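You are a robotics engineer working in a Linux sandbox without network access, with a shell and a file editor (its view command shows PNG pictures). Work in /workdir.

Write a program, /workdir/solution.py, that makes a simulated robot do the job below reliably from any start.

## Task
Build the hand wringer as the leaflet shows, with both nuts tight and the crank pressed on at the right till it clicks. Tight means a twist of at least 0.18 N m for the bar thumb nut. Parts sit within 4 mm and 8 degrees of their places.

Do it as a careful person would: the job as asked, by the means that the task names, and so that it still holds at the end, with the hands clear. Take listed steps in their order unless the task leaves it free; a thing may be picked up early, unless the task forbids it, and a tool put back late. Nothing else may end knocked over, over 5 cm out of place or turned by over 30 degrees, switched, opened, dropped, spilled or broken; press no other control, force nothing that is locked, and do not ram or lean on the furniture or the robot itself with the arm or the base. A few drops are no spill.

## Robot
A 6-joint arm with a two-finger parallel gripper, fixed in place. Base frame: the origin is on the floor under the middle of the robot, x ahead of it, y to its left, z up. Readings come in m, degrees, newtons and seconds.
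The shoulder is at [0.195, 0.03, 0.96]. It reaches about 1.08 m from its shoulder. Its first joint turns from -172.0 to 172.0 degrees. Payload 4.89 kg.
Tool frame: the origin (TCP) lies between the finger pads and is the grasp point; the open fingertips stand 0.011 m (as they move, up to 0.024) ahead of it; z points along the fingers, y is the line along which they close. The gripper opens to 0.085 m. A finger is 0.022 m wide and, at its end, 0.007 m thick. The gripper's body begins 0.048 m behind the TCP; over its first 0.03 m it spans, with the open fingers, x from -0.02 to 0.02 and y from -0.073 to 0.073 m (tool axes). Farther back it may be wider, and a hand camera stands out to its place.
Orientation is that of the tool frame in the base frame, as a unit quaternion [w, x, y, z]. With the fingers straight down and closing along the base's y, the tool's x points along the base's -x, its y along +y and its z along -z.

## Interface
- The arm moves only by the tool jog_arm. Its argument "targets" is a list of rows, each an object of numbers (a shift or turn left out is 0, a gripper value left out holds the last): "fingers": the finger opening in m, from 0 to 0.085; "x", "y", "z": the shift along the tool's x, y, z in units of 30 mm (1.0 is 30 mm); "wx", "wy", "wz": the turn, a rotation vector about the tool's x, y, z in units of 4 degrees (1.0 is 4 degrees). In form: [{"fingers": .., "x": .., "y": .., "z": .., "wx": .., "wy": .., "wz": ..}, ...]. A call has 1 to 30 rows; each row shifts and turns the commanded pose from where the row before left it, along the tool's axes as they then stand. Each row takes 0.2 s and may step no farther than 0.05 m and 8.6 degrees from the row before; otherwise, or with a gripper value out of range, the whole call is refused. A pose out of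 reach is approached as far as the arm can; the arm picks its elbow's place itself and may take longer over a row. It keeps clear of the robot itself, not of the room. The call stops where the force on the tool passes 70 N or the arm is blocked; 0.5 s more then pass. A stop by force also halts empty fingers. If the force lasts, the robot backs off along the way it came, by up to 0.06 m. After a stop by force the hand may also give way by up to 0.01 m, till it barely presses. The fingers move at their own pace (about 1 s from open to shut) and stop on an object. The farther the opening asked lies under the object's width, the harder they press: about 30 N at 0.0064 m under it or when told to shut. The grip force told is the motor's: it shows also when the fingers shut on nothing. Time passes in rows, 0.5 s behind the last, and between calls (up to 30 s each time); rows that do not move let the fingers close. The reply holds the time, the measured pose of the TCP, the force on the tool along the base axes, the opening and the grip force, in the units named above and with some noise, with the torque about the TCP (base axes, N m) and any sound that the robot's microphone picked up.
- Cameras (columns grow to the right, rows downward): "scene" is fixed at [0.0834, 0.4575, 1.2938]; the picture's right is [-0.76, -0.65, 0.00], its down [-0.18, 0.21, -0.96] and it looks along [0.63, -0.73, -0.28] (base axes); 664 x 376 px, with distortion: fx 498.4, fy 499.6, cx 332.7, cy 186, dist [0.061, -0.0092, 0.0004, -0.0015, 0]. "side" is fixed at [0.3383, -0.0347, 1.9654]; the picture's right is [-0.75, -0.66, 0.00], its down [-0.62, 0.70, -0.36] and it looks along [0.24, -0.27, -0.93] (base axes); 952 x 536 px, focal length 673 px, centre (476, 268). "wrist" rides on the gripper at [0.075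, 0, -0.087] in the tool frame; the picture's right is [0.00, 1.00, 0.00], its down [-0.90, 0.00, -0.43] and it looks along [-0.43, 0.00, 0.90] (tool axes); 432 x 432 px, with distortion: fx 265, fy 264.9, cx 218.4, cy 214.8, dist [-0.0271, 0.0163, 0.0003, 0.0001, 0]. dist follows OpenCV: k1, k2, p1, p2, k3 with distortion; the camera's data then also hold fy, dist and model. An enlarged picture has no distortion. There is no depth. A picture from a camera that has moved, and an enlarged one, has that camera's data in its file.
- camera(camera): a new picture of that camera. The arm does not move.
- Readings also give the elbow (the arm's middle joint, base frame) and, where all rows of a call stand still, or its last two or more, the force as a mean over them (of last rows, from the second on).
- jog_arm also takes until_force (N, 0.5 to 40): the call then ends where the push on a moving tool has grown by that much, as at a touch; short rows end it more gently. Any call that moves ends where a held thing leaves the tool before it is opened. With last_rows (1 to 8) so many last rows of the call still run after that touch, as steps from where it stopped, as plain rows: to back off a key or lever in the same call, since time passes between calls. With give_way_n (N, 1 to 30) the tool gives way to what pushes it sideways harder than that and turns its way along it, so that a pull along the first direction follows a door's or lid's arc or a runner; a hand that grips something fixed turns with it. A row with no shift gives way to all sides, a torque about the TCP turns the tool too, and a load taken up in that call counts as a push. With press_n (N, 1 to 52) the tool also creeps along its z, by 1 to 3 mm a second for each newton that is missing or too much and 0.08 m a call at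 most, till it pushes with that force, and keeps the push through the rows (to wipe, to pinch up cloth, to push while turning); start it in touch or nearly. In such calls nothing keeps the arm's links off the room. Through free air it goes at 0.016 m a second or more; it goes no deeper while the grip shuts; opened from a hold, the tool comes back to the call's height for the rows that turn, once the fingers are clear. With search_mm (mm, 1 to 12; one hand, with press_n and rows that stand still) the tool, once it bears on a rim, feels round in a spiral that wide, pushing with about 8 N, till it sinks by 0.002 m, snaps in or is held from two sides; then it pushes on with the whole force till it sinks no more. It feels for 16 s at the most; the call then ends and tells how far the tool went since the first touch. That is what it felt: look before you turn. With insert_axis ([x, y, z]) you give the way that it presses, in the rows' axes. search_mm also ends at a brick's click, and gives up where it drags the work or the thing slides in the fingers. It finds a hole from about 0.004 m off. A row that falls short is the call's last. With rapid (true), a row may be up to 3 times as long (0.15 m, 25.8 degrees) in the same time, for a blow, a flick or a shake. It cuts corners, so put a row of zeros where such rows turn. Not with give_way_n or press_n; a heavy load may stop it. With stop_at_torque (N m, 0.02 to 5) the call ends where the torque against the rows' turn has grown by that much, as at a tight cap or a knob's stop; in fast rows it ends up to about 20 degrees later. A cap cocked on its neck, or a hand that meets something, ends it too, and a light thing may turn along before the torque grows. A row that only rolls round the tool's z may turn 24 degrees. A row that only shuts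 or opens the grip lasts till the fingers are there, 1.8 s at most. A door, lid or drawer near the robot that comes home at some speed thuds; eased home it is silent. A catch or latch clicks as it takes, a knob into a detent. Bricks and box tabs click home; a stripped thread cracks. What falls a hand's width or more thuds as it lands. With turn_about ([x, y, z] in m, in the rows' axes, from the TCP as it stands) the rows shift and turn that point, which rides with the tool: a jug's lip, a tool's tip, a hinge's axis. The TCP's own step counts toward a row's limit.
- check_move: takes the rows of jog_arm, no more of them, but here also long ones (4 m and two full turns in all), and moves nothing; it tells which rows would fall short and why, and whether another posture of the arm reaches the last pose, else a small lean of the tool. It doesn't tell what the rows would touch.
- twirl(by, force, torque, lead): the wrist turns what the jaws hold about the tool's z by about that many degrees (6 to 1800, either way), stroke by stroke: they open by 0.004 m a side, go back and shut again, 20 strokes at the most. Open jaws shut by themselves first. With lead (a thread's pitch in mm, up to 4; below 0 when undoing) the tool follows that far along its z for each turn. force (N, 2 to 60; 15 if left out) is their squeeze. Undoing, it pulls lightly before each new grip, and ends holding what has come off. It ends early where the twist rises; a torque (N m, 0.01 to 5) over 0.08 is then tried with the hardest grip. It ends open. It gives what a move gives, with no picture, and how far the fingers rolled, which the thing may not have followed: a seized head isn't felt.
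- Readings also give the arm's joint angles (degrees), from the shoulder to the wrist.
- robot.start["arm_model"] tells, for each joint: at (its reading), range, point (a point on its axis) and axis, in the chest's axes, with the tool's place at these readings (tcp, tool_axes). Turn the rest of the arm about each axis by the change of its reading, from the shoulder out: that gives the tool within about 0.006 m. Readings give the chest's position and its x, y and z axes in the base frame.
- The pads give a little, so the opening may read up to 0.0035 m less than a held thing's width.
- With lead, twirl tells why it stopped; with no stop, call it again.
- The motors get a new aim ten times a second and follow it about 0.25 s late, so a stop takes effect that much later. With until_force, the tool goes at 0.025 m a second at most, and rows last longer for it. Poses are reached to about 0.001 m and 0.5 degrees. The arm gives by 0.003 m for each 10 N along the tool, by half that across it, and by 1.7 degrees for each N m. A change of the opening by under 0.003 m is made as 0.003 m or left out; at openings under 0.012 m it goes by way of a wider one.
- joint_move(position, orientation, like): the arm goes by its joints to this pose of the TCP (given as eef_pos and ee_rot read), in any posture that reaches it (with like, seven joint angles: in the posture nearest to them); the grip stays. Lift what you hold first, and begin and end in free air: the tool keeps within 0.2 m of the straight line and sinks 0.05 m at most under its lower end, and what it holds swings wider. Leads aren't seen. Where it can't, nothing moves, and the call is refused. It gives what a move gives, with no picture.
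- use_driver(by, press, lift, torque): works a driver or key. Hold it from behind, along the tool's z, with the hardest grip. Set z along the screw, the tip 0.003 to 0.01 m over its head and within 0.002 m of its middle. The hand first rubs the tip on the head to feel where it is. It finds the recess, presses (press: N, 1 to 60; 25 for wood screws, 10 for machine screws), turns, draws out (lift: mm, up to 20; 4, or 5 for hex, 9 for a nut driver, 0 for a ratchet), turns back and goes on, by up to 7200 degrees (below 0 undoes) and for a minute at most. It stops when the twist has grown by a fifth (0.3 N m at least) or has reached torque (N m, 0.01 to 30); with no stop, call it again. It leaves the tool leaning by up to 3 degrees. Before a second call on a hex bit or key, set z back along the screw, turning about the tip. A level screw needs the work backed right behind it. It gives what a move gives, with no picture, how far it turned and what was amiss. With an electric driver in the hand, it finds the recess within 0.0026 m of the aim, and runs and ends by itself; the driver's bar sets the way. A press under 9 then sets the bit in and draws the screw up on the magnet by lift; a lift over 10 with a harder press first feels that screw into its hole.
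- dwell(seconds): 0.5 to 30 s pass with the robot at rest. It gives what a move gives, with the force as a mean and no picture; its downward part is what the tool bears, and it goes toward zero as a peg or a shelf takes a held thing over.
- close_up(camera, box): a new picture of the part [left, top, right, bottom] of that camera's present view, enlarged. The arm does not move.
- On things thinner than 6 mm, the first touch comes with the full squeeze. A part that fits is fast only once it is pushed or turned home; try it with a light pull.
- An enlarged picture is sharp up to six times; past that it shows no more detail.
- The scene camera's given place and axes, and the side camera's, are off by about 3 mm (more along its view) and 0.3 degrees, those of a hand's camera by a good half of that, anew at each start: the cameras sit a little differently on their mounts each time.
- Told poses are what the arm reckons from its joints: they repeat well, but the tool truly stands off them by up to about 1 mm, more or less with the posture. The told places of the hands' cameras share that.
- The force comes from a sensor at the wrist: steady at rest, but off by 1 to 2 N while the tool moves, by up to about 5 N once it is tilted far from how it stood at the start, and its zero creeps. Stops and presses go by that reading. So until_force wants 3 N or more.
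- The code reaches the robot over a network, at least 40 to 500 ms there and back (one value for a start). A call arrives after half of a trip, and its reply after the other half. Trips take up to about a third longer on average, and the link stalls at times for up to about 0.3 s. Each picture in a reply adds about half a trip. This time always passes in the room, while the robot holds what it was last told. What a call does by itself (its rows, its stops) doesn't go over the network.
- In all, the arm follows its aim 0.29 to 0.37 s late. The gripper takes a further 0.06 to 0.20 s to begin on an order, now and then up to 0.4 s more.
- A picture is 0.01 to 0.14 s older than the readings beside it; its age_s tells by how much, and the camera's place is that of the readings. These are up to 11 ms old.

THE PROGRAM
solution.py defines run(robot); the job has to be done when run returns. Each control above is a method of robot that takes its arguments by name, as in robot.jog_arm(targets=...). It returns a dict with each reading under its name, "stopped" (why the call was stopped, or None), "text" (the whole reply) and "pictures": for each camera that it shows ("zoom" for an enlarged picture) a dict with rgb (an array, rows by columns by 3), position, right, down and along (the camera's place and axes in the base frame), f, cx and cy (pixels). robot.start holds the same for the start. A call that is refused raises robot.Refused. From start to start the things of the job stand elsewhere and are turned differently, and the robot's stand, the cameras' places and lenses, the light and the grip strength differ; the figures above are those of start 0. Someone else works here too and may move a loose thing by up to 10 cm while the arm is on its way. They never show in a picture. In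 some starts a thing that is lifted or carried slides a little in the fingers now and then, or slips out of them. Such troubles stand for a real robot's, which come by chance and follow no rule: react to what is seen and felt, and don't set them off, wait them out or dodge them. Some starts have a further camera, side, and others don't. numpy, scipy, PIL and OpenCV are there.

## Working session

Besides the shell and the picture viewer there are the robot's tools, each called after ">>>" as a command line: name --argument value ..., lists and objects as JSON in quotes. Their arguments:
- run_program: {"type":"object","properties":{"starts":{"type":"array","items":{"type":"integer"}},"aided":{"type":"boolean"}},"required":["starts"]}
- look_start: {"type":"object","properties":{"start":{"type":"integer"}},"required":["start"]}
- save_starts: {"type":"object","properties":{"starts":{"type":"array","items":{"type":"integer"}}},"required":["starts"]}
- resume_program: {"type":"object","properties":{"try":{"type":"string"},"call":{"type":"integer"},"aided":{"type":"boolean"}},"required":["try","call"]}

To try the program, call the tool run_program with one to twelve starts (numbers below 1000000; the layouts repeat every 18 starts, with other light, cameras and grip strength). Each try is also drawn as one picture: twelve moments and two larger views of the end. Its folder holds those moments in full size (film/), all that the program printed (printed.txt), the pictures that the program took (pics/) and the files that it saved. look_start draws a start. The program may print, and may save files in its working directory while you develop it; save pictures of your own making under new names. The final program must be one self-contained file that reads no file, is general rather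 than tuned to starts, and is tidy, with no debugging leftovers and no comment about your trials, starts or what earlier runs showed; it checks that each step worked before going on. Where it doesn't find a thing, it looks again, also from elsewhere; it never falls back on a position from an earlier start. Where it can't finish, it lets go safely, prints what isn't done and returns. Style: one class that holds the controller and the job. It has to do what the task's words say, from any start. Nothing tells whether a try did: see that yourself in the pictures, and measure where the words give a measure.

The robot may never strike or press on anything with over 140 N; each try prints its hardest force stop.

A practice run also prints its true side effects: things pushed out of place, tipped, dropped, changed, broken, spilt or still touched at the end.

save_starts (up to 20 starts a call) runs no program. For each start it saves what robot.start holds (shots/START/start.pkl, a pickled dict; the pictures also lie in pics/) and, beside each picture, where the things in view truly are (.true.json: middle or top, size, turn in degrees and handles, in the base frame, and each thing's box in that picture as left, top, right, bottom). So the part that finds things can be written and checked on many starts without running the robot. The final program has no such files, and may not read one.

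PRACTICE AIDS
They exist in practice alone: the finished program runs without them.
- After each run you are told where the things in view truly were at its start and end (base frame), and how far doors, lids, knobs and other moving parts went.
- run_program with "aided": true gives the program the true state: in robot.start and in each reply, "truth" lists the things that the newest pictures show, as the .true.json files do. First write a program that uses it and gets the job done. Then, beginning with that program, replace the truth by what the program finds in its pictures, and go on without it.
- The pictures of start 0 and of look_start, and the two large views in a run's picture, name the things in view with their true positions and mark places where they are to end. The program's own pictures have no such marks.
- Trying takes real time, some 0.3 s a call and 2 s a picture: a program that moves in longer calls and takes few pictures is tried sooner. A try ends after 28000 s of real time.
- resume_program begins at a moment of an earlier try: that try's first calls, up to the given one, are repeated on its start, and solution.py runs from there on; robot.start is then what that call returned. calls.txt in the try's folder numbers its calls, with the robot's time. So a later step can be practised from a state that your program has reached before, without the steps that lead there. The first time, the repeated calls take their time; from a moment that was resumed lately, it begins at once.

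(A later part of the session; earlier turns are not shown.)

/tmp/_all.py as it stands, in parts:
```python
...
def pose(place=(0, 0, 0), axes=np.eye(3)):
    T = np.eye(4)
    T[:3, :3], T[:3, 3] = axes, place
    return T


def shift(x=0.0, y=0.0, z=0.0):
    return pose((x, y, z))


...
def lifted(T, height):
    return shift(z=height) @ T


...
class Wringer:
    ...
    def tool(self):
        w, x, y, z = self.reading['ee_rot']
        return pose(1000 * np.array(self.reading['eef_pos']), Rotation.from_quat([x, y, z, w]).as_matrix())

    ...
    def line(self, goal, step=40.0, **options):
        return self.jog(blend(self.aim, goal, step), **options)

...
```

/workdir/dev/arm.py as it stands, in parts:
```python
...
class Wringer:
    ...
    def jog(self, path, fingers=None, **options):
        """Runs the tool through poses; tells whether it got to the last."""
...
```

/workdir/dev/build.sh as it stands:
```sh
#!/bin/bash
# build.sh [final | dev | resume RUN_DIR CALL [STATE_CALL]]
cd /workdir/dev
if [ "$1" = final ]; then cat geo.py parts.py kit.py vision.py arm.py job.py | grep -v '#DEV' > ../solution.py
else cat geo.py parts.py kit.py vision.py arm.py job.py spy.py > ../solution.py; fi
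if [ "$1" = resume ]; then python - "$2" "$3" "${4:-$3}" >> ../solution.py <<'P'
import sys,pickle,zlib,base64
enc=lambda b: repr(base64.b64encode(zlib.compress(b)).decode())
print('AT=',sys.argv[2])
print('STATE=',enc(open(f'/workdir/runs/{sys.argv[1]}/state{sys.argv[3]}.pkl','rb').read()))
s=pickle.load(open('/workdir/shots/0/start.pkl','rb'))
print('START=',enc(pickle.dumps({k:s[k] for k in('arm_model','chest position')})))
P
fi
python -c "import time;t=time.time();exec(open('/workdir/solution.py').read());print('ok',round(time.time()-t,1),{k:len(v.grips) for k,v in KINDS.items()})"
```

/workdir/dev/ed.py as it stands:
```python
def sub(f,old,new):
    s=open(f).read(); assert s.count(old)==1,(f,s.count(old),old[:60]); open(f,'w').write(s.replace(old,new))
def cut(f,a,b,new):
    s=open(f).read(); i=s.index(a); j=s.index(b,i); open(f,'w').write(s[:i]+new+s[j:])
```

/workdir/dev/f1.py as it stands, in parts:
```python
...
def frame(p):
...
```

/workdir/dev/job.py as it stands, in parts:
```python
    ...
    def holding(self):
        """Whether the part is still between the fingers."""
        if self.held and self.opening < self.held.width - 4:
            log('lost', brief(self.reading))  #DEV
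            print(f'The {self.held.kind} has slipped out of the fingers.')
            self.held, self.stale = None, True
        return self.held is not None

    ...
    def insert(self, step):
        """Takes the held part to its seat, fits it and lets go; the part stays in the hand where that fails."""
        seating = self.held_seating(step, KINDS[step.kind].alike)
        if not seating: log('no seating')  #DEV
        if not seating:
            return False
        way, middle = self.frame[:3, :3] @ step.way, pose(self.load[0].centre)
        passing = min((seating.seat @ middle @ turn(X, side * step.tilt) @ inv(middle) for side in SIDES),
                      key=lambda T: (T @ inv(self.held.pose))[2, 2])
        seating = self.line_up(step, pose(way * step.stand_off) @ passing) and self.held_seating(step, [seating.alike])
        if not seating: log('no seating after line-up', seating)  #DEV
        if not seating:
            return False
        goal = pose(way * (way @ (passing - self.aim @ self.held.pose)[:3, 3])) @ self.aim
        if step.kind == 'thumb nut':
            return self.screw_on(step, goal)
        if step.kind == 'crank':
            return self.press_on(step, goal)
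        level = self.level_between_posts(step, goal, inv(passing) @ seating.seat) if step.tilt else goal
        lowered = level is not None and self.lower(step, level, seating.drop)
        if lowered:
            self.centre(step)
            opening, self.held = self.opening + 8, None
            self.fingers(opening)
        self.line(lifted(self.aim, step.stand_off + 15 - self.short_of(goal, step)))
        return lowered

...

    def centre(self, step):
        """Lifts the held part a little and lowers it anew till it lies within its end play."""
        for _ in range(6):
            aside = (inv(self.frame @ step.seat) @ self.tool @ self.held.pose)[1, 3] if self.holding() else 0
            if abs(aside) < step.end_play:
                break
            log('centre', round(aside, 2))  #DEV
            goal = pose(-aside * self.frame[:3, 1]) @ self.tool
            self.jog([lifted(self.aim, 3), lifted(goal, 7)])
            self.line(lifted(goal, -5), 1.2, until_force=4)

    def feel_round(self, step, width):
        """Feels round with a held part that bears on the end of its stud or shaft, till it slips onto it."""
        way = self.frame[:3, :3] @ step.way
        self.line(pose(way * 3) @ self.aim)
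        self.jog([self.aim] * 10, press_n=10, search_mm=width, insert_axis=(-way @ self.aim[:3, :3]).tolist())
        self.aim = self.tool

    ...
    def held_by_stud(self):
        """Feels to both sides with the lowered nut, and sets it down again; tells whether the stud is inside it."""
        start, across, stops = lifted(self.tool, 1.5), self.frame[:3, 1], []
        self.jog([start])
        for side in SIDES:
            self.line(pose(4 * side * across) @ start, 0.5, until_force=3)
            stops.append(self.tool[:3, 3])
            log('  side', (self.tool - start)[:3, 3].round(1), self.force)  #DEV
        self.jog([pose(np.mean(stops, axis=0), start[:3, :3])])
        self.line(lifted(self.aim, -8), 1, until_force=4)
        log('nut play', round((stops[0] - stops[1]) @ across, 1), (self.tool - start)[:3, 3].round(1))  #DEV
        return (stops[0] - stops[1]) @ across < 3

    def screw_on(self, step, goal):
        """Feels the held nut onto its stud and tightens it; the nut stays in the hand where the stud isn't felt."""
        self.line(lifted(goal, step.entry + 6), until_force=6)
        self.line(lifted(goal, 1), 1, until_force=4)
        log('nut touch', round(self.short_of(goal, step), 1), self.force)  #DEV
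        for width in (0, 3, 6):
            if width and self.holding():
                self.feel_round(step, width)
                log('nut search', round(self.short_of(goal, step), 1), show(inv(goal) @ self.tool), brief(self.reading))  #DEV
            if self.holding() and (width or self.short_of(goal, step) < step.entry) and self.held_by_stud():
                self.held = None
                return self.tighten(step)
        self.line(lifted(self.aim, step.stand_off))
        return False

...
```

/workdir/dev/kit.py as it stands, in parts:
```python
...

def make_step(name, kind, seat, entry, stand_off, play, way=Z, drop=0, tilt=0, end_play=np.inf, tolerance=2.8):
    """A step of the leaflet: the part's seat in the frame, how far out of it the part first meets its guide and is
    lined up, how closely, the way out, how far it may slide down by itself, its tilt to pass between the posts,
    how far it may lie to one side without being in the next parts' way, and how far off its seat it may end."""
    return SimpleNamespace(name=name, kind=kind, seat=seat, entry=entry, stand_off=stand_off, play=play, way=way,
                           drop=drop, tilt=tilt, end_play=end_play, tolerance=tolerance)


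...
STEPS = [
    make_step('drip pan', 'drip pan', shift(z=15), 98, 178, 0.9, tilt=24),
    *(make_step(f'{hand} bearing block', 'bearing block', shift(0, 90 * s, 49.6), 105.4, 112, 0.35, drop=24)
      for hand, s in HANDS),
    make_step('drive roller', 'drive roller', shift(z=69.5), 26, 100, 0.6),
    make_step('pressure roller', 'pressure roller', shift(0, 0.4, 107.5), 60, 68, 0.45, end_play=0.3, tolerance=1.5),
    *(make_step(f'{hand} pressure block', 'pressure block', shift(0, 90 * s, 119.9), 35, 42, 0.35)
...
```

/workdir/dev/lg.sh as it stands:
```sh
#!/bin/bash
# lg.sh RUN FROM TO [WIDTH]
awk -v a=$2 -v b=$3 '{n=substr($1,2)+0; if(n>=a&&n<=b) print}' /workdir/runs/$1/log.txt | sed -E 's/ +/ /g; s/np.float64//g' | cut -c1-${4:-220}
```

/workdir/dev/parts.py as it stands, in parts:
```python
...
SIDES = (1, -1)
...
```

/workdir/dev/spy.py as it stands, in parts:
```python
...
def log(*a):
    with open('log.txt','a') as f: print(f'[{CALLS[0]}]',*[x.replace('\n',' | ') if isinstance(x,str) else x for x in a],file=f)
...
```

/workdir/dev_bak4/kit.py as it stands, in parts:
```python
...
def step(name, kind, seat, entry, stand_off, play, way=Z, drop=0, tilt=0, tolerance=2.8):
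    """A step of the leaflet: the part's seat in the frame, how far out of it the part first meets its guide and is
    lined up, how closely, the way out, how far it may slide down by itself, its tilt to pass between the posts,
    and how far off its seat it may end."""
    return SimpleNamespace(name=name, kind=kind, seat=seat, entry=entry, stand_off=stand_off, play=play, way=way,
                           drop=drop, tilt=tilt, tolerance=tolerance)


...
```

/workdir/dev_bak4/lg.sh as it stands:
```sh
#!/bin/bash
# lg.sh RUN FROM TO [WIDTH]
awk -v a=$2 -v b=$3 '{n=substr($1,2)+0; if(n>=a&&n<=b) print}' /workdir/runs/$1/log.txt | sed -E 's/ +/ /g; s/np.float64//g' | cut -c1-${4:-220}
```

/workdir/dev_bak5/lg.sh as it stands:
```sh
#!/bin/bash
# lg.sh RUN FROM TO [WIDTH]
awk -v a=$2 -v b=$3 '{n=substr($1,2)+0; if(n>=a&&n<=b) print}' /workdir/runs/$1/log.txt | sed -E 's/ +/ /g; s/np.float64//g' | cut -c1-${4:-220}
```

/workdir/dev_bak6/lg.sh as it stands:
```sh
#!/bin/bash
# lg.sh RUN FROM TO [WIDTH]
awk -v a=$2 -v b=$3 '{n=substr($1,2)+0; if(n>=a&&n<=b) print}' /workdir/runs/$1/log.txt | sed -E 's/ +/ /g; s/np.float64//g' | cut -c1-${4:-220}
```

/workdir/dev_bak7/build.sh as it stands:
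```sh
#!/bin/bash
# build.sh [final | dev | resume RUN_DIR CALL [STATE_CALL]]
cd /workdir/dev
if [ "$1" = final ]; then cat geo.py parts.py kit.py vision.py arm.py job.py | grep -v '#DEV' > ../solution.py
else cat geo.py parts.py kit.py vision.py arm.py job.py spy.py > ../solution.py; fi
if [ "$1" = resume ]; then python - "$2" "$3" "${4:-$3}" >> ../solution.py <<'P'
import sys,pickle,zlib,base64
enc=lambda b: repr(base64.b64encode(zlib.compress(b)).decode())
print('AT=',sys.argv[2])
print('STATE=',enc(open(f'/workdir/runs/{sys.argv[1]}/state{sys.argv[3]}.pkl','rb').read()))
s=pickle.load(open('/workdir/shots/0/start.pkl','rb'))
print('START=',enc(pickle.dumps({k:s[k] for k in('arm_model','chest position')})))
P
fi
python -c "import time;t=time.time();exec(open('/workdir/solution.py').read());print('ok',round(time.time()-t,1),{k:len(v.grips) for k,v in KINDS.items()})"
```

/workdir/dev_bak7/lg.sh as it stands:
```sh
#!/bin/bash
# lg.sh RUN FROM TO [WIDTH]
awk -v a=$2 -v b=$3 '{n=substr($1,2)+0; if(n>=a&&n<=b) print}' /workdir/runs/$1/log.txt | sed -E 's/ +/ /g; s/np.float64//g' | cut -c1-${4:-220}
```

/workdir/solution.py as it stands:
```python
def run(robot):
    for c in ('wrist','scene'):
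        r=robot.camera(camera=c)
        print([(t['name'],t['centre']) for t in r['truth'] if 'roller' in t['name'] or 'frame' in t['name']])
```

```bash
cd /workdir/dev; cat ed.py; cat spy.py; ./lg.sh 043_start328 202 262 200 | head -60
```

```text
def sub(f,old,new):
    s=open(f).read(); assert s.count(old)==1,(f,s.count(old),old[:60]); open(f,'w').write(s.replace(old,new))
def cut(f,a,b,new):
    s=open(f).read(); i=s.index(a); j=s.index(b,i); open(f,'w').write(s[:i]+new+s[j:])


import pickle, time, base64, zlib
CALLS=[0]; SHOT=[0]
def log(*a):
    with open('log.txt','a') as f: print(f'[{CALLS[0]}]',*[x.replace('\n',' | ') if isinstance(x,str) else x for x in a],file=f)
def brief(rep):
    return ' | '.join(l for l in rep['text'].split('\n') if not l.startswith(('ee_rot','joint','elbow','chest','time_s')))[:500]
def show(T):
    b=between(np.eye(4),T); return '('+' '.join(f'{v:.1f}' for v in b[:3])+' / '+' '.join(f'{v:.1f}' for v in np.degrees(b[3:]))+')'
def keep_views(name,views,items):
    for v in views:
        SHOT[0]+=1
        d={k:getattr(v,k) for k in ('rgb','f','centre','size','told','tool','opening','eye')}
        nm={id(s):k for k,s in SHAPES.items()}; nm[id(FRAME)]='frame'; nm[id(CRADLES)]='cradles'
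        d['items']=[(nm[id(s)],T) for s,T in items]; d['others']=[(nm[id(s)],T) for s,T in v.hiders if id(s) in nm]; d['board']=W[0].board_colour
        pickle.dump(d,open(f'v{CALLS[0]:03d}_{SHOT[0]}_{name.replace(" ","_")}.pkl','wb'))
W=[None]; STATE=None
_mv=make_view
def make_view(p):
    v=_mv(p); v.rgb=np.ascontiguousarray(p['rgb']); return v
def checkpoint(w,step):
    d={k:getattr(w,k) for k in ('frame','site','built','camera_error','board_colour','mount','arm','lens')}
    d['loose']=[{k:v for k,v in vars(t).items() if k!='solid'} for t in w.loose]
    pickle.dump(d,open(f'state{CALLS[0]}.pkl','wb')); log('=====',step.name,w.reading['time_s'])
def restore(w):
    W[0]=w
    if np.any(DROP): sabotage(w)
    if STATE:
        d=pickle.loads(zlib.decompress(base64.b64decode(STATE)))
        d['loose']=[SimpleNamespace(solid=SHAPES[t['kind']] if t['kind'] else CRADLES,**dict(dict(sure=True),**t)) for t in d['loose']]
        d.pop('aim',0); d.setdefault('site',d['frame']); d['built']=STEPS[:len(d['built'])]; vars(w).update(d); w.find_frame=lambda:0; w.mounts=[w.mount]*20
class Spy:
    def __init__(s,r):
        s.r=r; s.start=dict(r.start); s.Refused=r.Refused
        if STATE:
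            s.start=dict(pickle.loads(zlib.decompress(base64.b64decode(START)))); s.start['pictures']={'wrist':r.camera(camera='wrist')['pictures']['wrist']}
            CALLS[0]=AT+2
            rep=r.dwell(seconds=0.5); s.start.update({k:v for k,v in rep.items() if k!='pictures'})
    def __getattr__(s,n):
        def f(**kw):
            rep=getattr(s.r,n)(**kw); CALLS[0]+=1
            t=rep['text']
            if (rep.get('stopped') and 'until_force' not in kw) or 'heard' in t.lower(): log('!!',n,brief(rep))
            return rep
        return f

DROP=0
def sabotage(w):
    travel=w.travel; done=set(); rng=np.random.default_rng(int(np.asarray(w.robot.start['pictures']['wrist']['rgb']).sum()))
    def t(goal,opening=None):
        key=len(w.built)
        if w.held and key not in done:
            done.add(key); path=w.route(goal,w.opening)
            if path and rng.random()<(DROP if np.isscalar(DROP) else DROP[key]):
                fine=[T for A,B in zip([w.aim]+path,path) for T in blend(A,B,14,4.1)]
                n=rng.integers(0,len(fine))+1
                w.jog(fine[:n][::-2][::-1]); log('DROPPED',w.held.kind,f'{n}/{len(fine)}',show(inv(w.frame)@w.tool@w.held.pose))
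                w.fingers(w.opening+6); w.fingers(0)
                return False
        return travel(goal,opening)
    w.travel=t

def run(robot):
    w=Wringer(Spy(robot)); restore(w); w.build(); print('built',len(w.built))
[202] inspect drive roller 3 0.81 392 (-0.2 0.2 0.2 / 0.2 0.0 -0.1) 0.5
[202] shaft [0.58, -0.3]
[202] ===== pressure roller 343.0
[208] measure pressure roller 3 0.81 0.88 (-60.1 240.4 22.9 / -9.4 9.1 89.7) 3.6
[208] plan False 351.9
[211] last look 0.94 198 (-0.2 0.7 0.7 / -0.2 -0.0 -0.0) grip (0.0 0.0 15.7 / 127.3 127.3 0.0) 52
[214] gripped 37.6 [-1.9 -0.3 0.7]
[214] missed (-0.8 0.0 -0.7 / 0.0 0.0 0.0)
[218] held [0.89, 0.89, 0.89, 0.89, 0.89] 360 (-0.2 0.8 0.3 / 0.2 0.1 0.0) 37.6
[222] held [0.88] 361 (0.1 0.1 0.8 / -0.1 -0.0 -0.0) 37.6
[222] line up 0.84 489 (-0.0 0.4 0.1 / 0.0 -0.0 0.0) error (0.2 0.4 -0.1 / 0.1 -0.0 -0.0) lag (-0.1 -0.5 0.6 / 0.1 -0.1 -0.1)
[225] held [0.88] 359 (0.0 0.1 0.0 / 0.1 -0.0 0.0) 37.6
[225] line up 0.88 458 (-0.4 0.5 0.2 / 0.0 -0.0 0.0) error (-0.1 -0.5 0.3 / 0.0 -0.0 -0.1) lag (0.4 -0.6 0.7 / 0.1 -0.2 -0.1)
[228] held [0.87] 360 (-0.0 0.2 -0.2 / 0.1 -0.0 -0.0) 37.6
[228] line up 0.87 466 (-0.2 0.4 0.1 / 0.0 -0.0 0.0) error (0.4 -0.0 0.2 / -0.1 -0.0 -0.1) lag (-0.1 -0.6 0.6 / 0.2 -0.1 -0.1)
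[232] lower pressure roller (0, 0) drop 0 short 0.6 [ 0. -0.3 -2.1] (-0.3 0.3 0.6 / 0.4 0.2 0.1)
[232] centre 0.35
[234] centre 0.45
[244] inspect pressure roller 3 0.88 511 (-0.7 -0.8 -0.0 / -0.0 0.1 0.1) 0.9
[244] ===== left pressure block 406.5
[250] measure pressure block 3 0.71 0.92 (50.0 160.3 0.7 / -0.2 -0.3 85.1) 0.6
[250] plan False 416.4
[253] last look 0.89 241 (0.6 0.1 0.5 / 0.1 0.0 -0.3) grip (0.0 0.0 33.9 / 180.0 0.0 0.0) 37
[256] gripped 23.2 [ 0.1 -0.2 0.2]
[256] missed (-0.6 0.0 0.1 / 0.0 0.0 0.0)
[259] held [0.87, 0.87, 0.87, 0.88, 0.46] 180 (-0.0 0.2 -0.4 / 0.1 -0.3 0.1) 23.2
[262] held [0.87] 178 (0.1 -0.0 0.3 / 0.0 0.2 0.1) 23.2
[262] line up 0.79 151 (-0.1 0.1 -0.0 / -0.0 0.0 -0.0) error (-0.6 1.0 -0.8 / -0.1 -0.1 0.2) lag (0.4 1.2 -0.5 / 0.1 0.2 0.3)
```

```bash
cd /workdir/dev; cat > /tmp/e.py <<'EOF'
from ed import *
cut('job.py','    def centre(self, step):','    def feel_round(self', '''    def feel_sideways(self, reach):
        """Lifts the lowered part a little and feels to both sides; gives the middle between its stops and the play."""
        start, across, stops = lifted(self.tool, 1.5), self.frame[:3, 1], []
        self.jog([start])
        for side in SIDES:
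            self.line(pose(reach * side * across) @ start, 0.5, until_force=3)
            stops.append(self.tool[:3, 3])
            log('  side', (self.tool - start)[:3, 3].round(1), self.force)  #DEV
        return pose(np.mean(stops, axis=0), start[:3, :3]), (stops[0] - stops[1]) @ across

    def centre(self, step):
        """Sets the lowered roller midway between the posts, as its ends would else be in the next parts' way."""
        seen = self.tool
        felt, play = self.feel_sideways(step.end_play / 2 + 3)
        goal = felt if abs(play - step.end_play) < 3 else seen
        log('centre', (felt - seen)[1, 3].round(2), 'play', round(play, 1))  #DEV
        for _ in range(6):
            self.jog([lifted(self.aim, 3), lifted(goal, 6)])
            self.line(lifted(goal, -7), 1.2, until_force=4)
            log('  set', (self.tool - goal)[:3, 3].round(2), self.force)  #DEV
            if abs((self.tool - goal)[:3, 3] @ self.frame[:3, 1]) < 0.3:
                break

''')
cut('job.py','        start, across, stops = lifted(self.tool, 1.5), self.frame[:3, 1], []\n        self.jog([start])\n        for side in SIDES:\n            self.line(pose(4 * side','    def screw_on(', '''        middle, play = self.feel_sideways(4)
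        self.jog([middle])
        self.line(lifted(self.aim, -8), 1, until_force=4)
        log('nut play', round(play, 1), (self.tool - middle)[:3, 3].round(1))  #DEV
        return play < 3

''')
sub('job.py','''            self.centre(step)
''','''            if step.end_play and self.holding():
                self.centre(step)
''')
sub('kit.py','end_play=np.inf','end_play=0')
sub('kit.py',"how far it may lie to one side without being in the next parts' way, and how far off its seat it may end.","its play between them where it has to be centred, and how far off its seat it may end.")
sub('kit.py','shift(0, 0.4, 107.5), 60, 68, 0.45, end_play=0.3','shift(z=107.5), 60, 68, 0.45, end_play=12')
EOF
PYTHONPATH=. python /tmp/e.py; grep -n -A12 'def held_by_stud' job.py; ls ../runs/043_start328/state*; export OMP_NUM_THREADS=1; ./build.sh resume 043_start328 202; cat >> ../solution.py <<'EOF'
del STEPS[7:]
EOF
```

```text
783:    def held_by_stud(self):
784-        """Feels to both sides with the lowered nut, and sets it down again; tells whether the stud is inside it."""
785-        middle, play = self.feel_sideways(4)
786-        self.jog([middle])
787-        self.line(lifted(self.aim, -8), 1, until_force=4)
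788-        log('nut play', round(play, 1), (self.tool - middle)[:3, 3].round(1))  #DEV
789-        return play < 3
790-
791-    def screw_on(self, step, goal):
792-        """Feels the held nut onto its stud and tightens it; the nut stays in the hand where the stud isn't felt."""
793-        self.line(lifted(goal, step.entry + 6), until_force=6)
794-        self.line(lifted(goal, 1), 1, until_force=4)
795-        log('nut touch', round(self.short_of(goal, step), 1), self.force)  #DEV
../runs/043_start328/state126.pkl
../runs/043_start328/state15.pkl
../runs/043_start328/state163.pkl
../runs/043_start328/state202.pkl
../runs/043_start328/state244.pkl
../runs/043_start328/state276.pkl
../runs/043_start328/state536.pkl
../runs/043_start328/state568.pkl
../runs/043_start328/state612.pkl
../runs/043_start328/state746.pkl
../runs/043_start328/state96.pkl
ok 1.8 {'pressure roller': 260, 'drive roller': 260, 'top bar': 756, 'drip pan': 616, 'crank': 6934, 'pressure block': 3772, 'bearing block': 3764, 'thumb nut': 3960}
```

>>> resume_program --try "runs/043_start328" --call 202

```text
start 328: the program ran to its end; ended at 525 s after 114 calls; force stops 0; side effects: none; picture: runs/045_start328/film.png
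truly, at the start (base frame, m): drip pan middle [0.393, -0.45, 0.901], turned -135.0 degrees; bearing block middle [0.384, -0.319, 0.905], turned -142.0 degrees; pressure block middle [0.53, -0.24, 0.909], turned -95.0 degrees; bearing block middle [0.45, -0.24, 0.905], turned 6.0 degrees; pressure block middle [0.6, -0.24, 0.909], turned -5.0 degrees; drive roller middle [0.49, -0.08, 0.915], turned -90.0 degrees; pressure roller middle [0.49, -0.16, 0.915], turned -90.0 degrees; top bar middle [0.49, -0.775, 0.905], turned 0.0 degrees; bar thumb nut middle [0.51, -0.716, 0.899], turned -105.0 degrees; bar thumb nut middle [0.676, -0.663, 0.887], turned -14.0 degrees; wringer crank middle [0.361, -0.624, 0.903], turned 47.0 degrees; hand wringer work board middle [0.49, -0.43, 0.896], turned -90.0 degrees; wringer frame middle [0.55, -0.4, 0.98], turned -90.0 degrees
truly, at the end (base frame, m): drip pan middle [0.55, -0.4, 0.916], turned 90.0 degrees; bearing block middle [0.55, -0.31, 0.955], turned -90.0 degrees; pressure block middle [0.55, -0.49, 1.029], turned -90.0 degrees; bearing block middle [0.55, -0.49, 0.955], turned 90.0 degrees; pressure block middle [0.55, -0.31, 1.029], turned 90.0 degrees; drive roller middle [0.55, -0.411, 0.962], turned 180.0 degrees; pressure roller middle [0.549, -0.4, 0.999], turned -180.0 degrees; top bar middle [0.49, -0.775, 0.905], turned 0.0 degrees; bar thumb nut middle [0.51, -0.716, 0.899], turned -105.0 degrees; bar thumb nut middle [0.676, -0.663, 0.887], turned -14.0 degrees; wringer crank middle [0.361, -0.624, 0.903], turned 47.0 degrees; wringer frame middle [0.55, -0.4, 0.98], turned -90.0 degrees; hand wringer work board middle [0.49, -0.43, 0.896], turned -90.0 degrees
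truly, parts that move: clothes peg jaw turns from 0 (shut) to 16 (open) degrees: -0 at the start, -0 to -0 on the way, -0 at the end; counter zero key slides from 0 (shut) to 3 (open) mm: -0 at the start, -0 to -0 on the way, -0 at the end; token counter switch turns from 0 (shut) to 40 (open) degrees: -0 at the start, -0 to -0 on the way, -0 at the end
built 7
```

```bash
cd /workdir/dev; ./lg.sh 045_start328 225 400 200 | grep -E 'lower|side|centre|set|inspect|====='
```

```text
[234] lower pressure roller (0, 0) drop 0 short 0.8 [ 0.3 0.1 -0.9] (-0.4 -0.5 0.8 / 0.1 -0.0 -0.0)
[236] side [0. 7.1 0.2] [ 0.3 -0.8 -2.7]
[237] side [ 0. -4.2 0.4] [-0.1 0.6 -2.7]
[237] centre 1.45 play 11.3
[239] set [ 0.7 0.05 -1.8 ] [ 0.1 -0.3 -1.8]
[247] inspect pressure roller 3 0.91 511 (-0.8 0.1 -0.2 / 0.1 0.1 0.0) 0.8
[247] ===== left pressure block 414.7
[271] lower left pressure block (0, 0) drop 0 short 0.3 [-0.1 -0.2 0.4] (0.4 -0.2 0.3 / 0.2 0.1 -179.8)
[279] inspect left pressure block 3 0.9 477 (0.1 -0.3 0.0 / 0.1 0.5 0.2) 0.5
[279] ===== right pressure block 468.2
[307] lower right pressure block (0, 0) drop 0 short -0.4 [ 0.8 -0.7 1.2] (-0.1 0.2 -0.5 / 0.1 0.1 179.9)
[315] inspect right pressure block 3 0.89 512 (-0.4 0.4 -0.2 / 0.2 -0.4 -0.0) 0.7
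```

```bash
cd /workdir/dev; export OMP_NUM_THREADS=1; ./build.sh final; cd ..; wc solution.py; awk 'length>120' solution.py | wc -l; grep -nE 'DEV|log\(|keep_views|pickle|open\(' solution.py; python -m pyflakes solution.py 2>/dev/null; cat dev/geo.py
```

```text
ok 1.8 {'pressure roller': 260, 'drive roller': 260, 'top bar': 756, 'drip pan': 616, 'crank': 6934, 'pressure block': 3772, 'bearing block': 3764, 'thumb nut': 3960}
  1962  12849 103693 solution.py
0
368:        grip.cost -= np.log(grip.hold / firmest + 1e-9)
475:# Each paint from shade to highlight as log(red / green), log(blue / green) and log(green), all relative
493:    logs = np.log((small_picture + 6) / (np.float32(board_colour) + 6))
507:        fits.append(-4 * np.log1p(nearest / np.float32(6 * scatter ** 2)) - np.float32(1.5 * np.log(scatter)))
"""Builds the hand wringer in the leaflet's order.

The hand camera finds the frame and the loose parts by fitting models of their shapes to its pictures. Each part is
gripped (and first set down another way up where that is needed), lined up with its seat by sight, fitted by touch
and then inspected from several sides. A part that was moved, has slipped or doesn't sit right is looked for and
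taken anew. Lengths are in millimetres.
"""
from functools import lru_cache
from itertools import product, takewhile
from types import SimpleNamespace

import cv2
import numpy as np
from scipy.ndimage import map_coordinates
from scipy.spatial import ConvexHull
from scipy.spatial.distance import cdist
from scipy.spatial.transform import Rotation

X, Y, Z = np.eye(3)


# ---------------------------------------------------------------- poses (4 x 4, millimetres)

def unit(v):
    return v / np.maximum(np.linalg.norm(v, axis=-1, keepdims=True), 1e-12)


def pose(place=(0, 0, 0), axes=np.eye(3)):
    T = np.eye(4)
    T[:3, :3], T[:3, 3] = axes, place
    return T


def shift(x=0.0, y=0.0, z=0.0):
    return pose((x, y, z))


def turn(axis, degrees):
    return pose(axes=Rotation.from_rotvec(unit(np.asarray(axis, float)) * np.radians(degrees)).as_matrix())


def inv(T):
    return pose(-T[:3, :3].T @ T[:3, 3], T[:3, :3].T)


def apply(T, points):
    return np.asarray(points, float) @ T[:3, :3].T + T[:3, 3]


def small(step):
    """The pose of a shift (mm) and a rotation vector (rad)."""
    return pose(step[:3], Rotation.from_rotvec(step[3:]).as_matrix())


def between(A, B):
    """The shift and rotation vector, in A's axes, that lead from A to B."""
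    D = inv(A) @ B
    return np.r_[D[:3, 3], Rotation.from_matrix(D[:3, :3]).as_rotvec()]


def apart(A, B):
    """Distance (mm) and angle (degrees) between two poses."""
    step = between(A, B)
    return np.linalg.norm(step[:3]), np.degrees(np.linalg.norm(step[3:]))


# ---------------------------------------------------------------- shapes made of convex pieces

def piece(points, paint, bevel=0.0):
    """The convex hull of some points, with its faces' planes and its edges."""
    points = np.asarray(points, float)
    hull = ConvexHull(points)
    faces = hull.equations
    same = np.abs(faces[:, None] - faces[None]).max(axis=2) < 1e-6
    first = same.argmax(axis=1)
    edges = []
    for i, others in enumerate(hull.neighbors):
        for k, j in enumerate(others):
            if i < j and first[i] != first[j]:
                a, b = points[np.delete(hull.simplices[i], k)]
                edges.append((a, b, faces[i, :3], faces[j, :3]))
    return SimpleNamespace(corners=points[hull.vertices], planes=faces[np.unique(first)],
                           edges=np.array(edges), paint=paint, bevel=bevel)


def box(xs, ys, zs, paint, bevel=0.0):
    return piece([(x, y, z) for x in xs for y in ys for z in zs], paint, bevel)


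def prism(outline, ys, paint, bevel=0.0):
    """An outline of (x, z) points drawn out along y."""
    return piece([(x, y, z) for x, z in outline for y in ys], paint, bevel)


def lathe(profile, paint, at=np.eye(4), sides=24, bevel=0.0):
    """A convex profile of (radius, z) points turned about the z axis of a pose."""
    angles = np.arange(sides) * 2 * np.pi / sides
    points = [(r * np.cos(a), r * np.sin(a), z) for r, z in profile for a in angles]
    return piece(apply(at, points), paint, bevel)


def shape(pieces):
    """A solid of convex pieces, with dots along its edges to measure gaps by."""
    corners = np.vstack([p.corners for p in pieces])
    counts = [len(p.planes) for p in pieces]
    edges = np.vstack([p.edges for p in pieces])
    dots = np.vstack([np.linspace(a, b, int(min(np.linalg.norm(b - a) / 3, 60)) + 2) for a, b in edges[:, :2]])
    return SimpleNamespace(
        pieces=pieces, hull=corners[ConvexHull(corners).vertices],
        dots=dots[np.unique(np.round(dots / 1.5), axis=0, return_index=True)[1]],
        low=corners.min(axis=0), high=corners.max(axis=0),
        centre=(corners.min(axis=0) + corners.max(axis=0)) / 2,
        radius=np.linalg.norm(np.ptp(corners, axis=0)) / 2,
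        planes=np.vstack([p.planes for p in pieces]), starts=np.cumsum([0] + counts[:-1]),
        edges=edges, owner=np.concatenate([np.full(len(p.edges), i) for i, p in enumerate(pieces)]),
        bevel=np.array([p.bevel for p in pieces]), paints=np.array([p.paint for p in pieces]))


def distance(solid, points):
    """A lower bound of each point's distance from a solid; negative inside."""
    heights = points @ solid.planes[:, :3].T + solid.planes[:, 3]
    return np.maximum.reduceat(heights, solid.starts, axis=1).min(axis=1)


def gap(one, A, other, B, enough=15.0):
    """The gap between two placed solids, told up to `enough`."""
    if np.linalg.norm(apply(A, one.centre) - apply(B, other.centre)) > one.radius + other.radius + enough:
        return enough
    least = enough
    for source, target, T in ((one, other, inv(B) @ A), (other, one, inv(A) @ B)):
        points = apply(T, source.dots)
        points = points[((points > target.low - least) & (points < target.high + least)).all(axis=1)]
        if len(points):
            least = min(least, distance(target, points).min())
    return least


def cast(solid, eye, rays):
    """How far each ray runs before it enters the solid, and through which piece and face normal."""
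    slope = rays @ solid.planes[:, :3].T
    slope[np.abs(slope) < 1e-9] = 1e-9
    reach = -(solid.planes[:, :3] @ eye + solid.planes[:, 3]) / slope
    inward = np.where(slope < 0, reach, -np.inf)
    enter = np.maximum.reduceat(inward, solid.starts, axis=1)
    leave = np.minimum.reduceat(np.where(slope > 0, reach, np.inf), solid.starts, axis=1)
    enter[(enter > leave) | (enter < 0)] = np.inf
    depth = enter.min(axis=1)
    return depth, enter.argmin(axis=1), solid.planes[(inward == depth[:, None]).argmax(axis=1), :3]


def project(view, points):
    """Pixels of points given in the camera's axes."""
    return points[..., :2] / np.maximum(points[..., 2:], 1e-6) * view.f + view.centre


def outline(solid, T, view, hiders=(), spacing=5.0):
    """Points on the edges that a view shows of a solid. All poses are in the camera's axes."""
    eye = inv(T)[:3, 3]
    a, b, n1, n2 = solid.edges.transpose(1, 0, 2)
    front1, front2 = ((eye - a) * n1).sum(axis=1) > 0, ((eye - a) * n2).sum(axis=1) > 0
    bend = (n1 * n2).sum(axis=1)
    rim = front1 != front2
    keep = np.flatnonzero(rim | (front1 & front2 & (bend < 0.83)))
    lengths = np.linalg.norm(project(view, apply(T, a[keep])) - project(view, apply(T, b[keep])), axis=1)
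    counts = np.clip(np.floor(lengths / spacing + 0.6), 0, 200).astype(int)
    edge = np.repeat(keep, counts)
    share = (np.arange(len(edge)) - np.repeat(np.cumsum(counts) - counts, counts) + 0.5) / np.repeat(counts, counts)
    sharp = a[edge] + (b - a)[edge] * share[:, None]
    along, mean = unit(b - a)[edge], (n1 + n2)[edge]
    across = unit(np.cross(along, sharp - eye))
    across *= np.where((across * mean).sum(axis=1) < 0, -1, 1)[:, None]
    bevel = solid.bevel[solid.owner[edge]][:, None]
    points = sharp - bevel * mean / (1 + bend[edge, None]) + bevel * np.where(rim[edge, None], across, unit(mean))
    pixels = project(view, apply(T, points))
    seen = (pixels > 4).all(axis=1) & (pixels < view.size - 5).all(axis=1)
    depth = np.linalg.norm(sharp - eye, axis=1)
    side = across * (1.5 * depth / view.f)[:, None]
    index = np.flatnonzero(seen)
    inner, outer = (cast(solid, eye, unit(sharp[index] + s * side[index] - eye)) for s in (-1, 1))
    own = solid.owner[edge[index]]
    covered = cast(solid, eye, unit(sharp[index] - eye))[0] < depth[index] - 0.3
    flush = (np.isfinite(outer[0]) & ((inner[2] * outer[2]).sum(axis=1) > 0.98)
             & (solid.paints[inner[1]] == solid.paints[outer[1]])
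             & (np.abs(np.minimum(inner[0], 1e5) - outer[0]) < 4.0))
    seen[index] = ~covered & ~flush & (inner[1] == own)
    free = np.zeros(len(edge), bool)
    free[index] = ~np.isfinite(outer[0])
    for other, place in hiders:
        index = np.flatnonzero(seen)
        into = inv(place) @ T
        start = apply(into, eye)
        for s in (-2, 2):
            reach = cast(other, start, unit(apply(into, sharp[index] + s * side[index]) - start))[0]
            seen[index[reach < depth[index] + 0.5]] = False
    normals = unit(project(view, apply(T, points + 0.01 * across)) - pixels)
    tangents = unit(project(view, apply(T, points + 0.01 * along)) - pixels)
    normals = unit(normals - tangents * (normals * tangents).sum(axis=1, keepdims=True))
    soft = ~rim[edge] & (bevel[:, 0] > 0)
    return SimpleNamespace(points=points[seen], pixels=pixels[seen], normals=normals[seen], free=free[seen],
                           weight=np.where(soft, 0.35, 1.0)[seen], paint=solid.paints[solid.owner[edge]][seen])


def edge_offsets(view, line, reach):
    """For each outline point: up to three colour steps across it, as (offset in px, strength)."""
    steps = np.arange(-reach - 2, reach + 3)
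    tangents = line.normals[:, ::-1] * (1, -1)
    profile = 0
    for side in (-1.5, 0, 1.5):
        at = (line.pixels + side * tangents)[:, None] + steps[:, None] * line.normals[:, None]
        at = at.astype(np.float32)
        profile = profile + cv2.remap(view.tone, at[..., 0], at[..., 1], cv2.INTER_LINEAR,
                                      borderMode=cv2.BORDER_REPLICATE) / 3
    rise = np.linalg.norm(profile[:, 2:] - profile[:, :-2], axis=2)
    left, mid, right = rise[:, :-2], rise[:, 1:-1], rise[:, 2:]
    peaks = np.where((mid > left) & (mid >= right), mid, 0)
    best = np.argsort(-peaks, axis=1)[:, :3]
    left, mid, right, peaks = (np.take_along_axis(v, best, axis=1) for v in (left, mid, right, peaks))
    fine = np.clip(0.5 * (left - right) / np.minimum(left - 2 * mid + right, -1e-6), -0.5, 0.5)
    return best - reach + fine, peaks


def make_view(picture):
    """A picture, smoothed, with its lens and the camera's pose as the robot tells it."""
    rgb = np.ascontiguousarray(picture['rgb'])
    axes = Rotation.from_matrix(np.c_[picture['right'], picture['down'], picture['along']]).as_matrix()
    smooth = cv2.GaussianBlur(rgb.astype(np.float32), (0, 0), 0.8)
    return SimpleNamespace(smooth=smooth, tone=np.sqrt(smooth + 4), f=picture['f'],
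                           centre=np.array([picture['cx'], picture['cy']]) - 0.5, size=np.array(rgb.shape[1::-1]),
                           told=pose(1000 * np.asarray(picture['position']), axes))
```

```bash
cd /workdir/dev; cat vision.py
```

```text
# ---------------------------------------------------------------- finding shapes in pictures

# Each paint from shade to highlight as log(red / green), log(blue / green) and log(green), all relative
# to the work board's colour, and how widely it scatters.
PAINTS = {'board': (0.016, [(0.02, -0.04, -0.8), (0.0, -0.01, -0.3), (0.0, 0.01, 0.3)]),
          'bench': (0.02, [(-0.06, 0.07, -0.7), (-0.085, 0.105, 0.0), (-0.09, 0.115, 0.4)]),
          'cream': (0.018, [(0.0, -0.11, -0.5), (0.0, -0.055, 0.1), (0.0, -0.035, 0.45)]),
          'steel': (0.025, [(-0.04, 0.05, -0.65), (-0.08, 0.15, -0.4), (-0.1, 0.168, 0.5)]),
          'black': (0.06, [(0.0, 0.02, -2.6), (-0.01, 0.05, -1.4), (-0.04, 0.11, -0.75)]),
          'green': (0.08, [(-0.3, -0.1, -1.7), (-0.55, -0.13, -0.9), (-0.27, -0.01, -0.2)]),
          'red': (0.09, [(0.7, -0.15, -1.7), (0.74, -0.07, -0.8), (0.5, 0.0, -0.3)]),
          'wood': (0.05, [(0.33, -0.45, -1.5), (0.23, -0.34, -0.4), (0.16, -0.1, -0.1)]),
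          'brass': (0.06, [(0.22, -0.72, -0.8), (0.1, -0.52, 0.25), (0.0, -0.27, 0.48)]),
          'yellow': (0.1, [(0.12, -1.08, -1.0), (0.1, -1.05, -0.1), (0.07, -0.8, 0.25)])}


def paint_maps(view, board_colour):
    """For each paint a map from -1 (surely not) to 1 (surely so), at half the picture's size if it is enlarged."""
    view.shrink = 1 if view.f < 600 else 2
    small_picture = cv2.resize(view.smooth, tuple(view.size // view.shrink), interpolation=cv2.INTER_AREA)
    logs = np.log((small_picture + 6) / (np.float32(board_colour) + 6))
    burnt = small_picture > 248
    metric = np.float32([1, 1, 0.15])
    fits = []
    for scatter, nodes in PAINTS.values():
        tint = np.float32([nodes[-1][0], 0, nodes[-1][1]])
        r, g, b = np.moveaxis(np.where(burnt, (logs - tint).max(axis=2, keepdims=True) + tint, logs), 2, 0)
        colours = np.stack([r - g, b - g, g], axis=2) * metric
        nodes = np.float32(nodes) * metric
        nearest = np.inf
        for a, b in zip(nodes, nodes[1:]):
            off = colours - a
            off -= np.clip(off @ (b - a) / ((b - a) @ (b - a)), 0, 1)[..., None] * (b - a)
            nearest = np.minimum(nearest, np.einsum('ijk,ijk->ij', off, off))
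        fits.append(-4 * np.log1p(nearest / np.float32(6 * scatter ** 2)) - np.float32(1.5 * np.log(scatter)))
    second, best = np.sort(fits + [np.full_like(g, -1.5)], axis=0)[-2:]
    view.paints = {name: np.clip((fit - np.where(fit == best, second, best)) / 2 + 0.2, -1, 1)
                   for name, fit in zip(PAINTS, fits)}


def silhouette(solid, T, view, size, corner=(0, 0), scale=1.0):
    """A picture of which piece covers each pixel (-1: none), for a pose in the camera's axes."""
    picture = np.full(size, -1, np.int16)
    placed = [apply(T, p.corners) for p in solid.pieces]
    for i in np.argsort([-np.linalg.norm(points.mean(axis=0)) for points in placed]):
        points = placed[i][placed[i][:, 2] > 8]
        if solid.paints[i] not in ('hole', 'housing') and len(points) > 2:
            pixels = (project(view, points) + 0.5 - corner) * scale - 0.5
            cv2.fillConvexPoly(picture, cv2.convexHull(np.int32(np.round(pixels * 16))), int(i), shift=4)
    return picture


def knowing(view, solids):
    """The view with known solids taken out of its evidence: their colours prove nothing, and they may hide things."""
    paints = dict(view.paints)
    for solid, T in solids:
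        covered = silhouette(solid, inv(view.eye) @ T, view, paints['board'].shape, scale=1 / view.shrink) >= 0
        covered = cv2.dilate(np.uint8(covered), np.ones((5, 5), np.uint8)) > 0
        own = set(solid.paints) | ({'black', 'steel'} if 'hand' in solid.paints else set())
        for name in paints if covered.any() else ():
            paints[name] = np.where(covered, np.maximum(paints[name], 0) * np.float32(name not in own), paints[name])
    return SimpleNamespace(**dict(vars(view), paints=paints, hiders=view.hiders + list(solids)))


def colour_matcher(solid, views, middle, shifts):
    """A function that slides an orientation over places round `middle`: best pose, its score, share in sight."""
    paints = sorted(set(solid.paints) - {'hole'})
    cell = max(1.0, solid.radius / 40)
    patches = []
    for view in views:
        into = inv(view.eye)
        seen = apply(into, middle)
        scale = np.linalg.norm(seen) / view.f / cell * (seen[2] / np.linalg.norm(seen)) ** 2
        moves = (project(view, apply(into, middle + shifts)) - project(view, seen)) * scale
        half, play = int(1.25 * solid.radius / cell) + 6, int(np.abs(moves).max()) + 2
        corner = project(view, seen) - half / scale
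        k = scale * view.shrink
        warp = np.c_[k * np.eye(2), play - corner * scale + k / 2 - 0.5]
        maps = [cv2.GaussianBlur(view.paints[paint], (0, 0), max(0.3, 0.4 / k)) for paint in paints]
        maps.append(np.max(maps + [0 * maps[0]], axis=0))
        patch = cv2.warpAffine(np.dstack(maps), warp, (2 * (half + play),) * 2)
        patches.append((view, into, patch, 2 * half, corner, scale, np.float32(moves + play)))
    channel = np.array([paints.index(p) if p in paints else -1 for p in solid.paints] + [-1])

    def match(axes):
        T = pose(middle - axes @ solid.centre, axes)
        total, area = 0, 1e-6
        for view, into, patch, size, corner, scale, moves in patches:
            drawn = channel[silhouette(solid, into @ T, view, (size, size), corner, scale)]
            body = np.float32(drawn >= 0)
            template = np.dstack([np.float32(drawn == i) for i in range(len(paints))]
                                 + [0.7 * (body - cv2.dilate(body, np.ones((7, 7), np.uint8)))])
            scores = cv2.matchTemplate(patch, template, cv2.TM_CCORR)
            total = total + cv2.remap(scores, moves[None, :, 0], moves[None, :, 1], cv2.INTER_LINEAR)[0]
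            area += body.sum()
        best = np.argmax(total)
        return SimpleNamespace(pose=pose(shifts[best]) @ T, score=total[best] * cell ** 2, colour=total[best] / area)
    return match


def grid(span, step, heights=(0,)):
    line = np.arange(-(span // step), span // step + 1) * step
    return np.array(list(product(line, line, heights)), float)


def colours_at(solid, T, views):
    return colour_matcher(solid, views, apply(T, solid.centre), grid(0, 1))(T[:3, :3])


def differ(solid, A, B):
    """How far a solid at one pose sticks out of itself at another: nothing for a symmetry."""
    return max(distance(solid, apply(T, solid.hull)).max() for T in (inv(A) @ B, inv(B) @ A))


def best_distinct(solid, fits, count, spread):
    kept = []
    for fit in sorted(fits, key=lambda f: -f.score):
        if all(differ(solid, fit.pose, other.pose) > spread for other in kept):
            kept.append(fit)
            if len(kept) == count:
                break
    return kept


def upright(up):
    """A turn that brings a direction to the top."""
    up = unit(np.asarray(up, float))
    return turn(np.cross(up, Z) if abs(up[2]) < 0.999 else X, np.degrees(np.arccos(up[2])))


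def resting(solid, up):
    """The pose of a solid that stands over the origin with a side up."""
    T = upright(up)
    return pose(-apply(T, solid.centre) * (1, 1, 0) - Z * apply(T, solid.hull)[:, 2].min()) @ T


def edge_terms(solid, T, view, eye, reach):
    """The picture's edges near a solid's outline: offsets (mm), their weights, and how a move changes them."""
    into = inv(eye)
    line = outline(solid, into @ T, view, [(other, into @ place) for other, place in view.hiders])
    seen = apply(into @ T, line.points)
    per_pixel = seen[:, 2] / view.f
    if len(seen) < 3:
        return None
    offsets, strength = edge_offsets(view, line, int(np.clip(reach / per_pixel.mean(), 2, 40)) + 1)
    agree = np.ones_like(strength)
    for paint in set(line.paint[line.free]) & set(PAINTS):
        rows = line.free & (line.paint == paint)
        sides = []
        for side in (-3.5, 3.5):
            at = line.pixels[rows, None] + (offsets[rows] + side)[..., None] * line.normals[rows, None]
            at = np.float32((at + 0.5) / view.shrink - 0.5)
            sides.append(cv2.remap(view.paints[paint], at[..., 0], at[..., 1], cv2.INTER_LINEAR))
        agree[rows] = 0.3 + 0.7 * np.clip(sides[0] - sides[1], 0, 2)
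    slope = np.c_[line.normals, -(line.normals * seen[:, :2]).sum(axis=1) / seen[:, 2]]
    own = slope @ (into @ T)[:3, :3]
    return (offsets * per_pixel[:, None], np.clip((strength - 0.1) / 0.5, 0, 1) * agree, line.weight, per_pixel,
            np.c_[own, np.cross(line.points - solid.centre, own)], -np.c_[slope, np.cross(seen, slope)])


def refine(solid, T, views, reaches, slack=(8, 8, 8, 25, 25, 25), view_slack=(0.3, 0.08), mount_slack=(0, 0)):
    """Moves a pose till the solid's edges lie on the pictures' edges.

    The slacks tell how far (mm, degrees) the pose, each view's eye and the camera's mount may well be off.
    """
    start, middle = T, pose(solid.centre)
    spread = np.r_[slack, np.repeat(np.r_[mount_slack, view_slack * len(views)], 3)].reshape(-1, 2, 3)
    spread = (spread * np.array([[1], [np.radians(1)]])).ravel() + 1e-7
    moved = np.zeros((2 + len(views), 6))
    for reach in reaches:
        terms = []
        for i, view in enumerate(views):
            term = edge_terms(solid, T, view, view.eye @ small(moved[1]) @ small(moved[2 + i]), reach)
            if term:
                slopes = np.zeros((len(term[0]),) + moved.shape)
                slopes[:, 0], slopes[:, 1], slopes[:, 2 + i] = term[4], term[5], term[5]
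                terms.append(term[:4] + (slopes.reshape(len(slopes), -1),))
        if not terms:
            return SimpleNamespace(pose=start, mount=np.eye(4), edges=0.0, count=0)
        offsets, weights, trust, per_pixel, slopes = map(np.concatenate, zip(*terms))
        step = np.zeros(moved.size)
        for share in (0.7, 0.5, 0.4, 0.3, 0.3):
            width = np.maximum(share * reach, 0.6 * per_pixel)[:, None]
            near = weights / (1 + ((offsets - (slopes @ step)[:, None]) / width) ** 2) ** 2
            pick = np.arange(len(near)), near.argmax(axis=1)
            weight = near[pick] * trust / (3 * width[:, 0]) ** 2
            step = np.linalg.solve(slopes.T @ (slopes * weight[:, None]) + np.diag(spread ** -2.0),
                                   slopes.T @ (weight * offsets[pick]) - moved.ravel() / spread ** 2)
        T = T @ middle @ small(step[:6]) @ inv(middle)
        moved += step.reshape(moved.shape)
        moved[0] = between(start @ middle, T @ middle)
    miss = (offsets - (slopes @ step)[:, None]) / np.maximum(0.35, 1.3 * per_pixel)[:, None]
    hits = (np.minimum(weights * 2, 1) / (1 + miss ** 4)).max(axis=1)
    return SimpleNamespace(pose=T, mount=small(moved[1]), edges=hits @ trust / trust.sum(), count=trust.sum())


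def rough_fit(solid, rests, views, point, span, heights=(0,), count=6):
    """The likeliest poses of a solid that rests near a point of the ground."""
    fits = []
    for up, turns in rests:
        base = upright(up)
        depth = apply(base, solid.centre)[2] - apply(base, solid.hull)[:, 2].min()
        match = colour_matcher(solid, views, point + depth * Z,
                               grid(span, max(1.5, solid.radius / 40), heights))
        step = 20 if solid.radius < 50 else 7.5
        fits += [match((turn(Z, yaw) @ base)[:3, :3]) for yaw in np.arange(0, turns, step)]
    return best_distinct(solid, fits, count, 2.5)


def fine_fit(solid, views, fits):
    """Tilts and turns rough poses for the best colours, then takes the one whose edges also fit best."""
    middle = apply(fits[0].pose, solid.centre)
    match = colour_matcher(solid, views, middle, grid(7.5, 1.5, np.arange(-4, 5) * 1.5))
    fits = untilted = sorted((match(fit.pose[:3, :3]) for fit in fits), key=lambda f: -f.score)
    for angle in (22, 14, 8) if solid.radius < 50 else (10, 5, 2.5):
        tries = [match((turn(axis * sign, angle) @ fit.pose)[:3, :3]) for fit in fits if fit.score > 0.5 * fits[0].score
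                 for axis in (X, Y, Z, X + Y, X - Y) for sign in SIDES]
        fits = best_distinct(solid, fits + tries, 5, 3.5) or fits
    results = []
    for fit in fits + [fit for fit in untilted[:3] if all(fit is not other for other in fits)]:
        if fit is fits[0] or fit.score > 0.75 * fits[0].score:
            result = refine(solid, fit.pose, views, (4, 3, 2, 1.3, 0.8))
            tint = colours_at(solid, result.pose, views)
            results.append(result)
            result.colour = tint.colour
            result.score = (tint.score / abs(fits[0].score)
                            + (result.edges - 0.3) * result.count / (results[0].count + 1))
    return max(results, key=lambda r: r.score)


def edge_fit(solid, views, fits):
    """Of many rough poses, the one that comes to fit the edges best: for where shadows mislead the colours."""
    fit = max((refine(solid, fit.pose, views, (4, 3, 2, 1.3, 0.8)) for fit in fits), key=lambda f: f.edges)
    fit.colour = colours_at(solid, fit.pose, views).colour
    return fit


def evidence(solid, T, views):
    """How well the edges and colours of some views bear out a solid close to a pose."""
    fit = refine(solid, T, views, (1.5, 0.8), (0.7, 0.7, 0.7, 0.5, 0.5, 0.5))
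    return fit.edges + colours_at(solid, fit.pose, views).colour


def hot_spots(views, paints, points, radius):
    """The points in space, best first, that most of the views show in some paints."""
    total = np.zeros(len(points))
    for view in views:
        seen = apply(inv(view.eye), points)
        blur = 0.35 * radius * view.f / view.shrink / np.median(seen[:, 2])
        paint = np.clip(np.max([view.paints[name] for name in paints], axis=0), 0, 1)
        u, v = ((project(view, seen) + 0.5) / view.shrink - 0.5).T
        total += np.sqrt(map_coordinates(cv2.GaussianBlur(paint, (0, 0), blur), (v, u), order=1) + 0.01)
    return scattered(points[np.argsort(-total)[:1500]], radius)


def blobs(view, paint, level, size):
    """Where a thing of some size may lie at a level: in the middle of a patch of its paint, or all over a big one."""
    mask = cv2.morphologyEx(np.uint8(view.paints[paint] > 0.3), cv2.MORPH_OPEN, np.ones((2, 2), np.uint8))
    _, _, stats, middles = cv2.connectedComponentsWithStats(mask)
    cells = max(1, round(view.size[0] * (view.eye[2, 3] - level) / view.f / size))
    shares = cv2.resize(np.float32(mask), (cells, cells), interpolation=cv2.INTER_AREA)
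    covered = [(np.inf, (cell[::-1] + 0.5) * len(mask) / cells) for cell in np.argwhere(shares > 0.55)]
    points = []
    for area, middle in list(zip(stats[1:, 4], middles[1:])) + covered:
        ray = view.eye[:3, :3] @ np.r_[((middle + 0.5) * view.shrink - 0.5 - view.centre) / view.f, 1]
        depth = (level - view.eye[2, 3]) / min(ray[2], -1e-3)
        if ray[2] < -0.3 and area * (view.shrink * depth / view.f) ** 2 > 0.12 * size ** 2:
            points.append(view.eye[:3, 3] + depth * ray)
    return points


def shows(view, point):
    """Whether a point lies within a view with nothing known in front of it."""
    seen = apply(inv(view.eye), point)
    pixel = project(view, seen)
    return (seen[2] > 30 and (pixel > 5).all() and (pixel < view.size - 5).all()
            and all(cast(solid, apply(inv(T), view.eye[:3, 3]), unit(point - view.eye[:3, 3])[None] @ T[:3, :3])[0][0]
                    > np.linalg.norm(seen) - 5 for solid, T in view.hiders))


def scattered(points, spacing):
    """The points thinned out to a spacing."""
    kept = []
    for point in points:
        if all(np.linalg.norm(point - other) > spacing for other in kept):
            kept.append(point)
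    return kept
```

```bash
cd /workdir; cp solution.py final_candidate2.py; rm -rf dev_bak8; mkdir dev_bak8; cp dev/*.py dev/*.sh dev_bak8/
```

```text
(no output)
```

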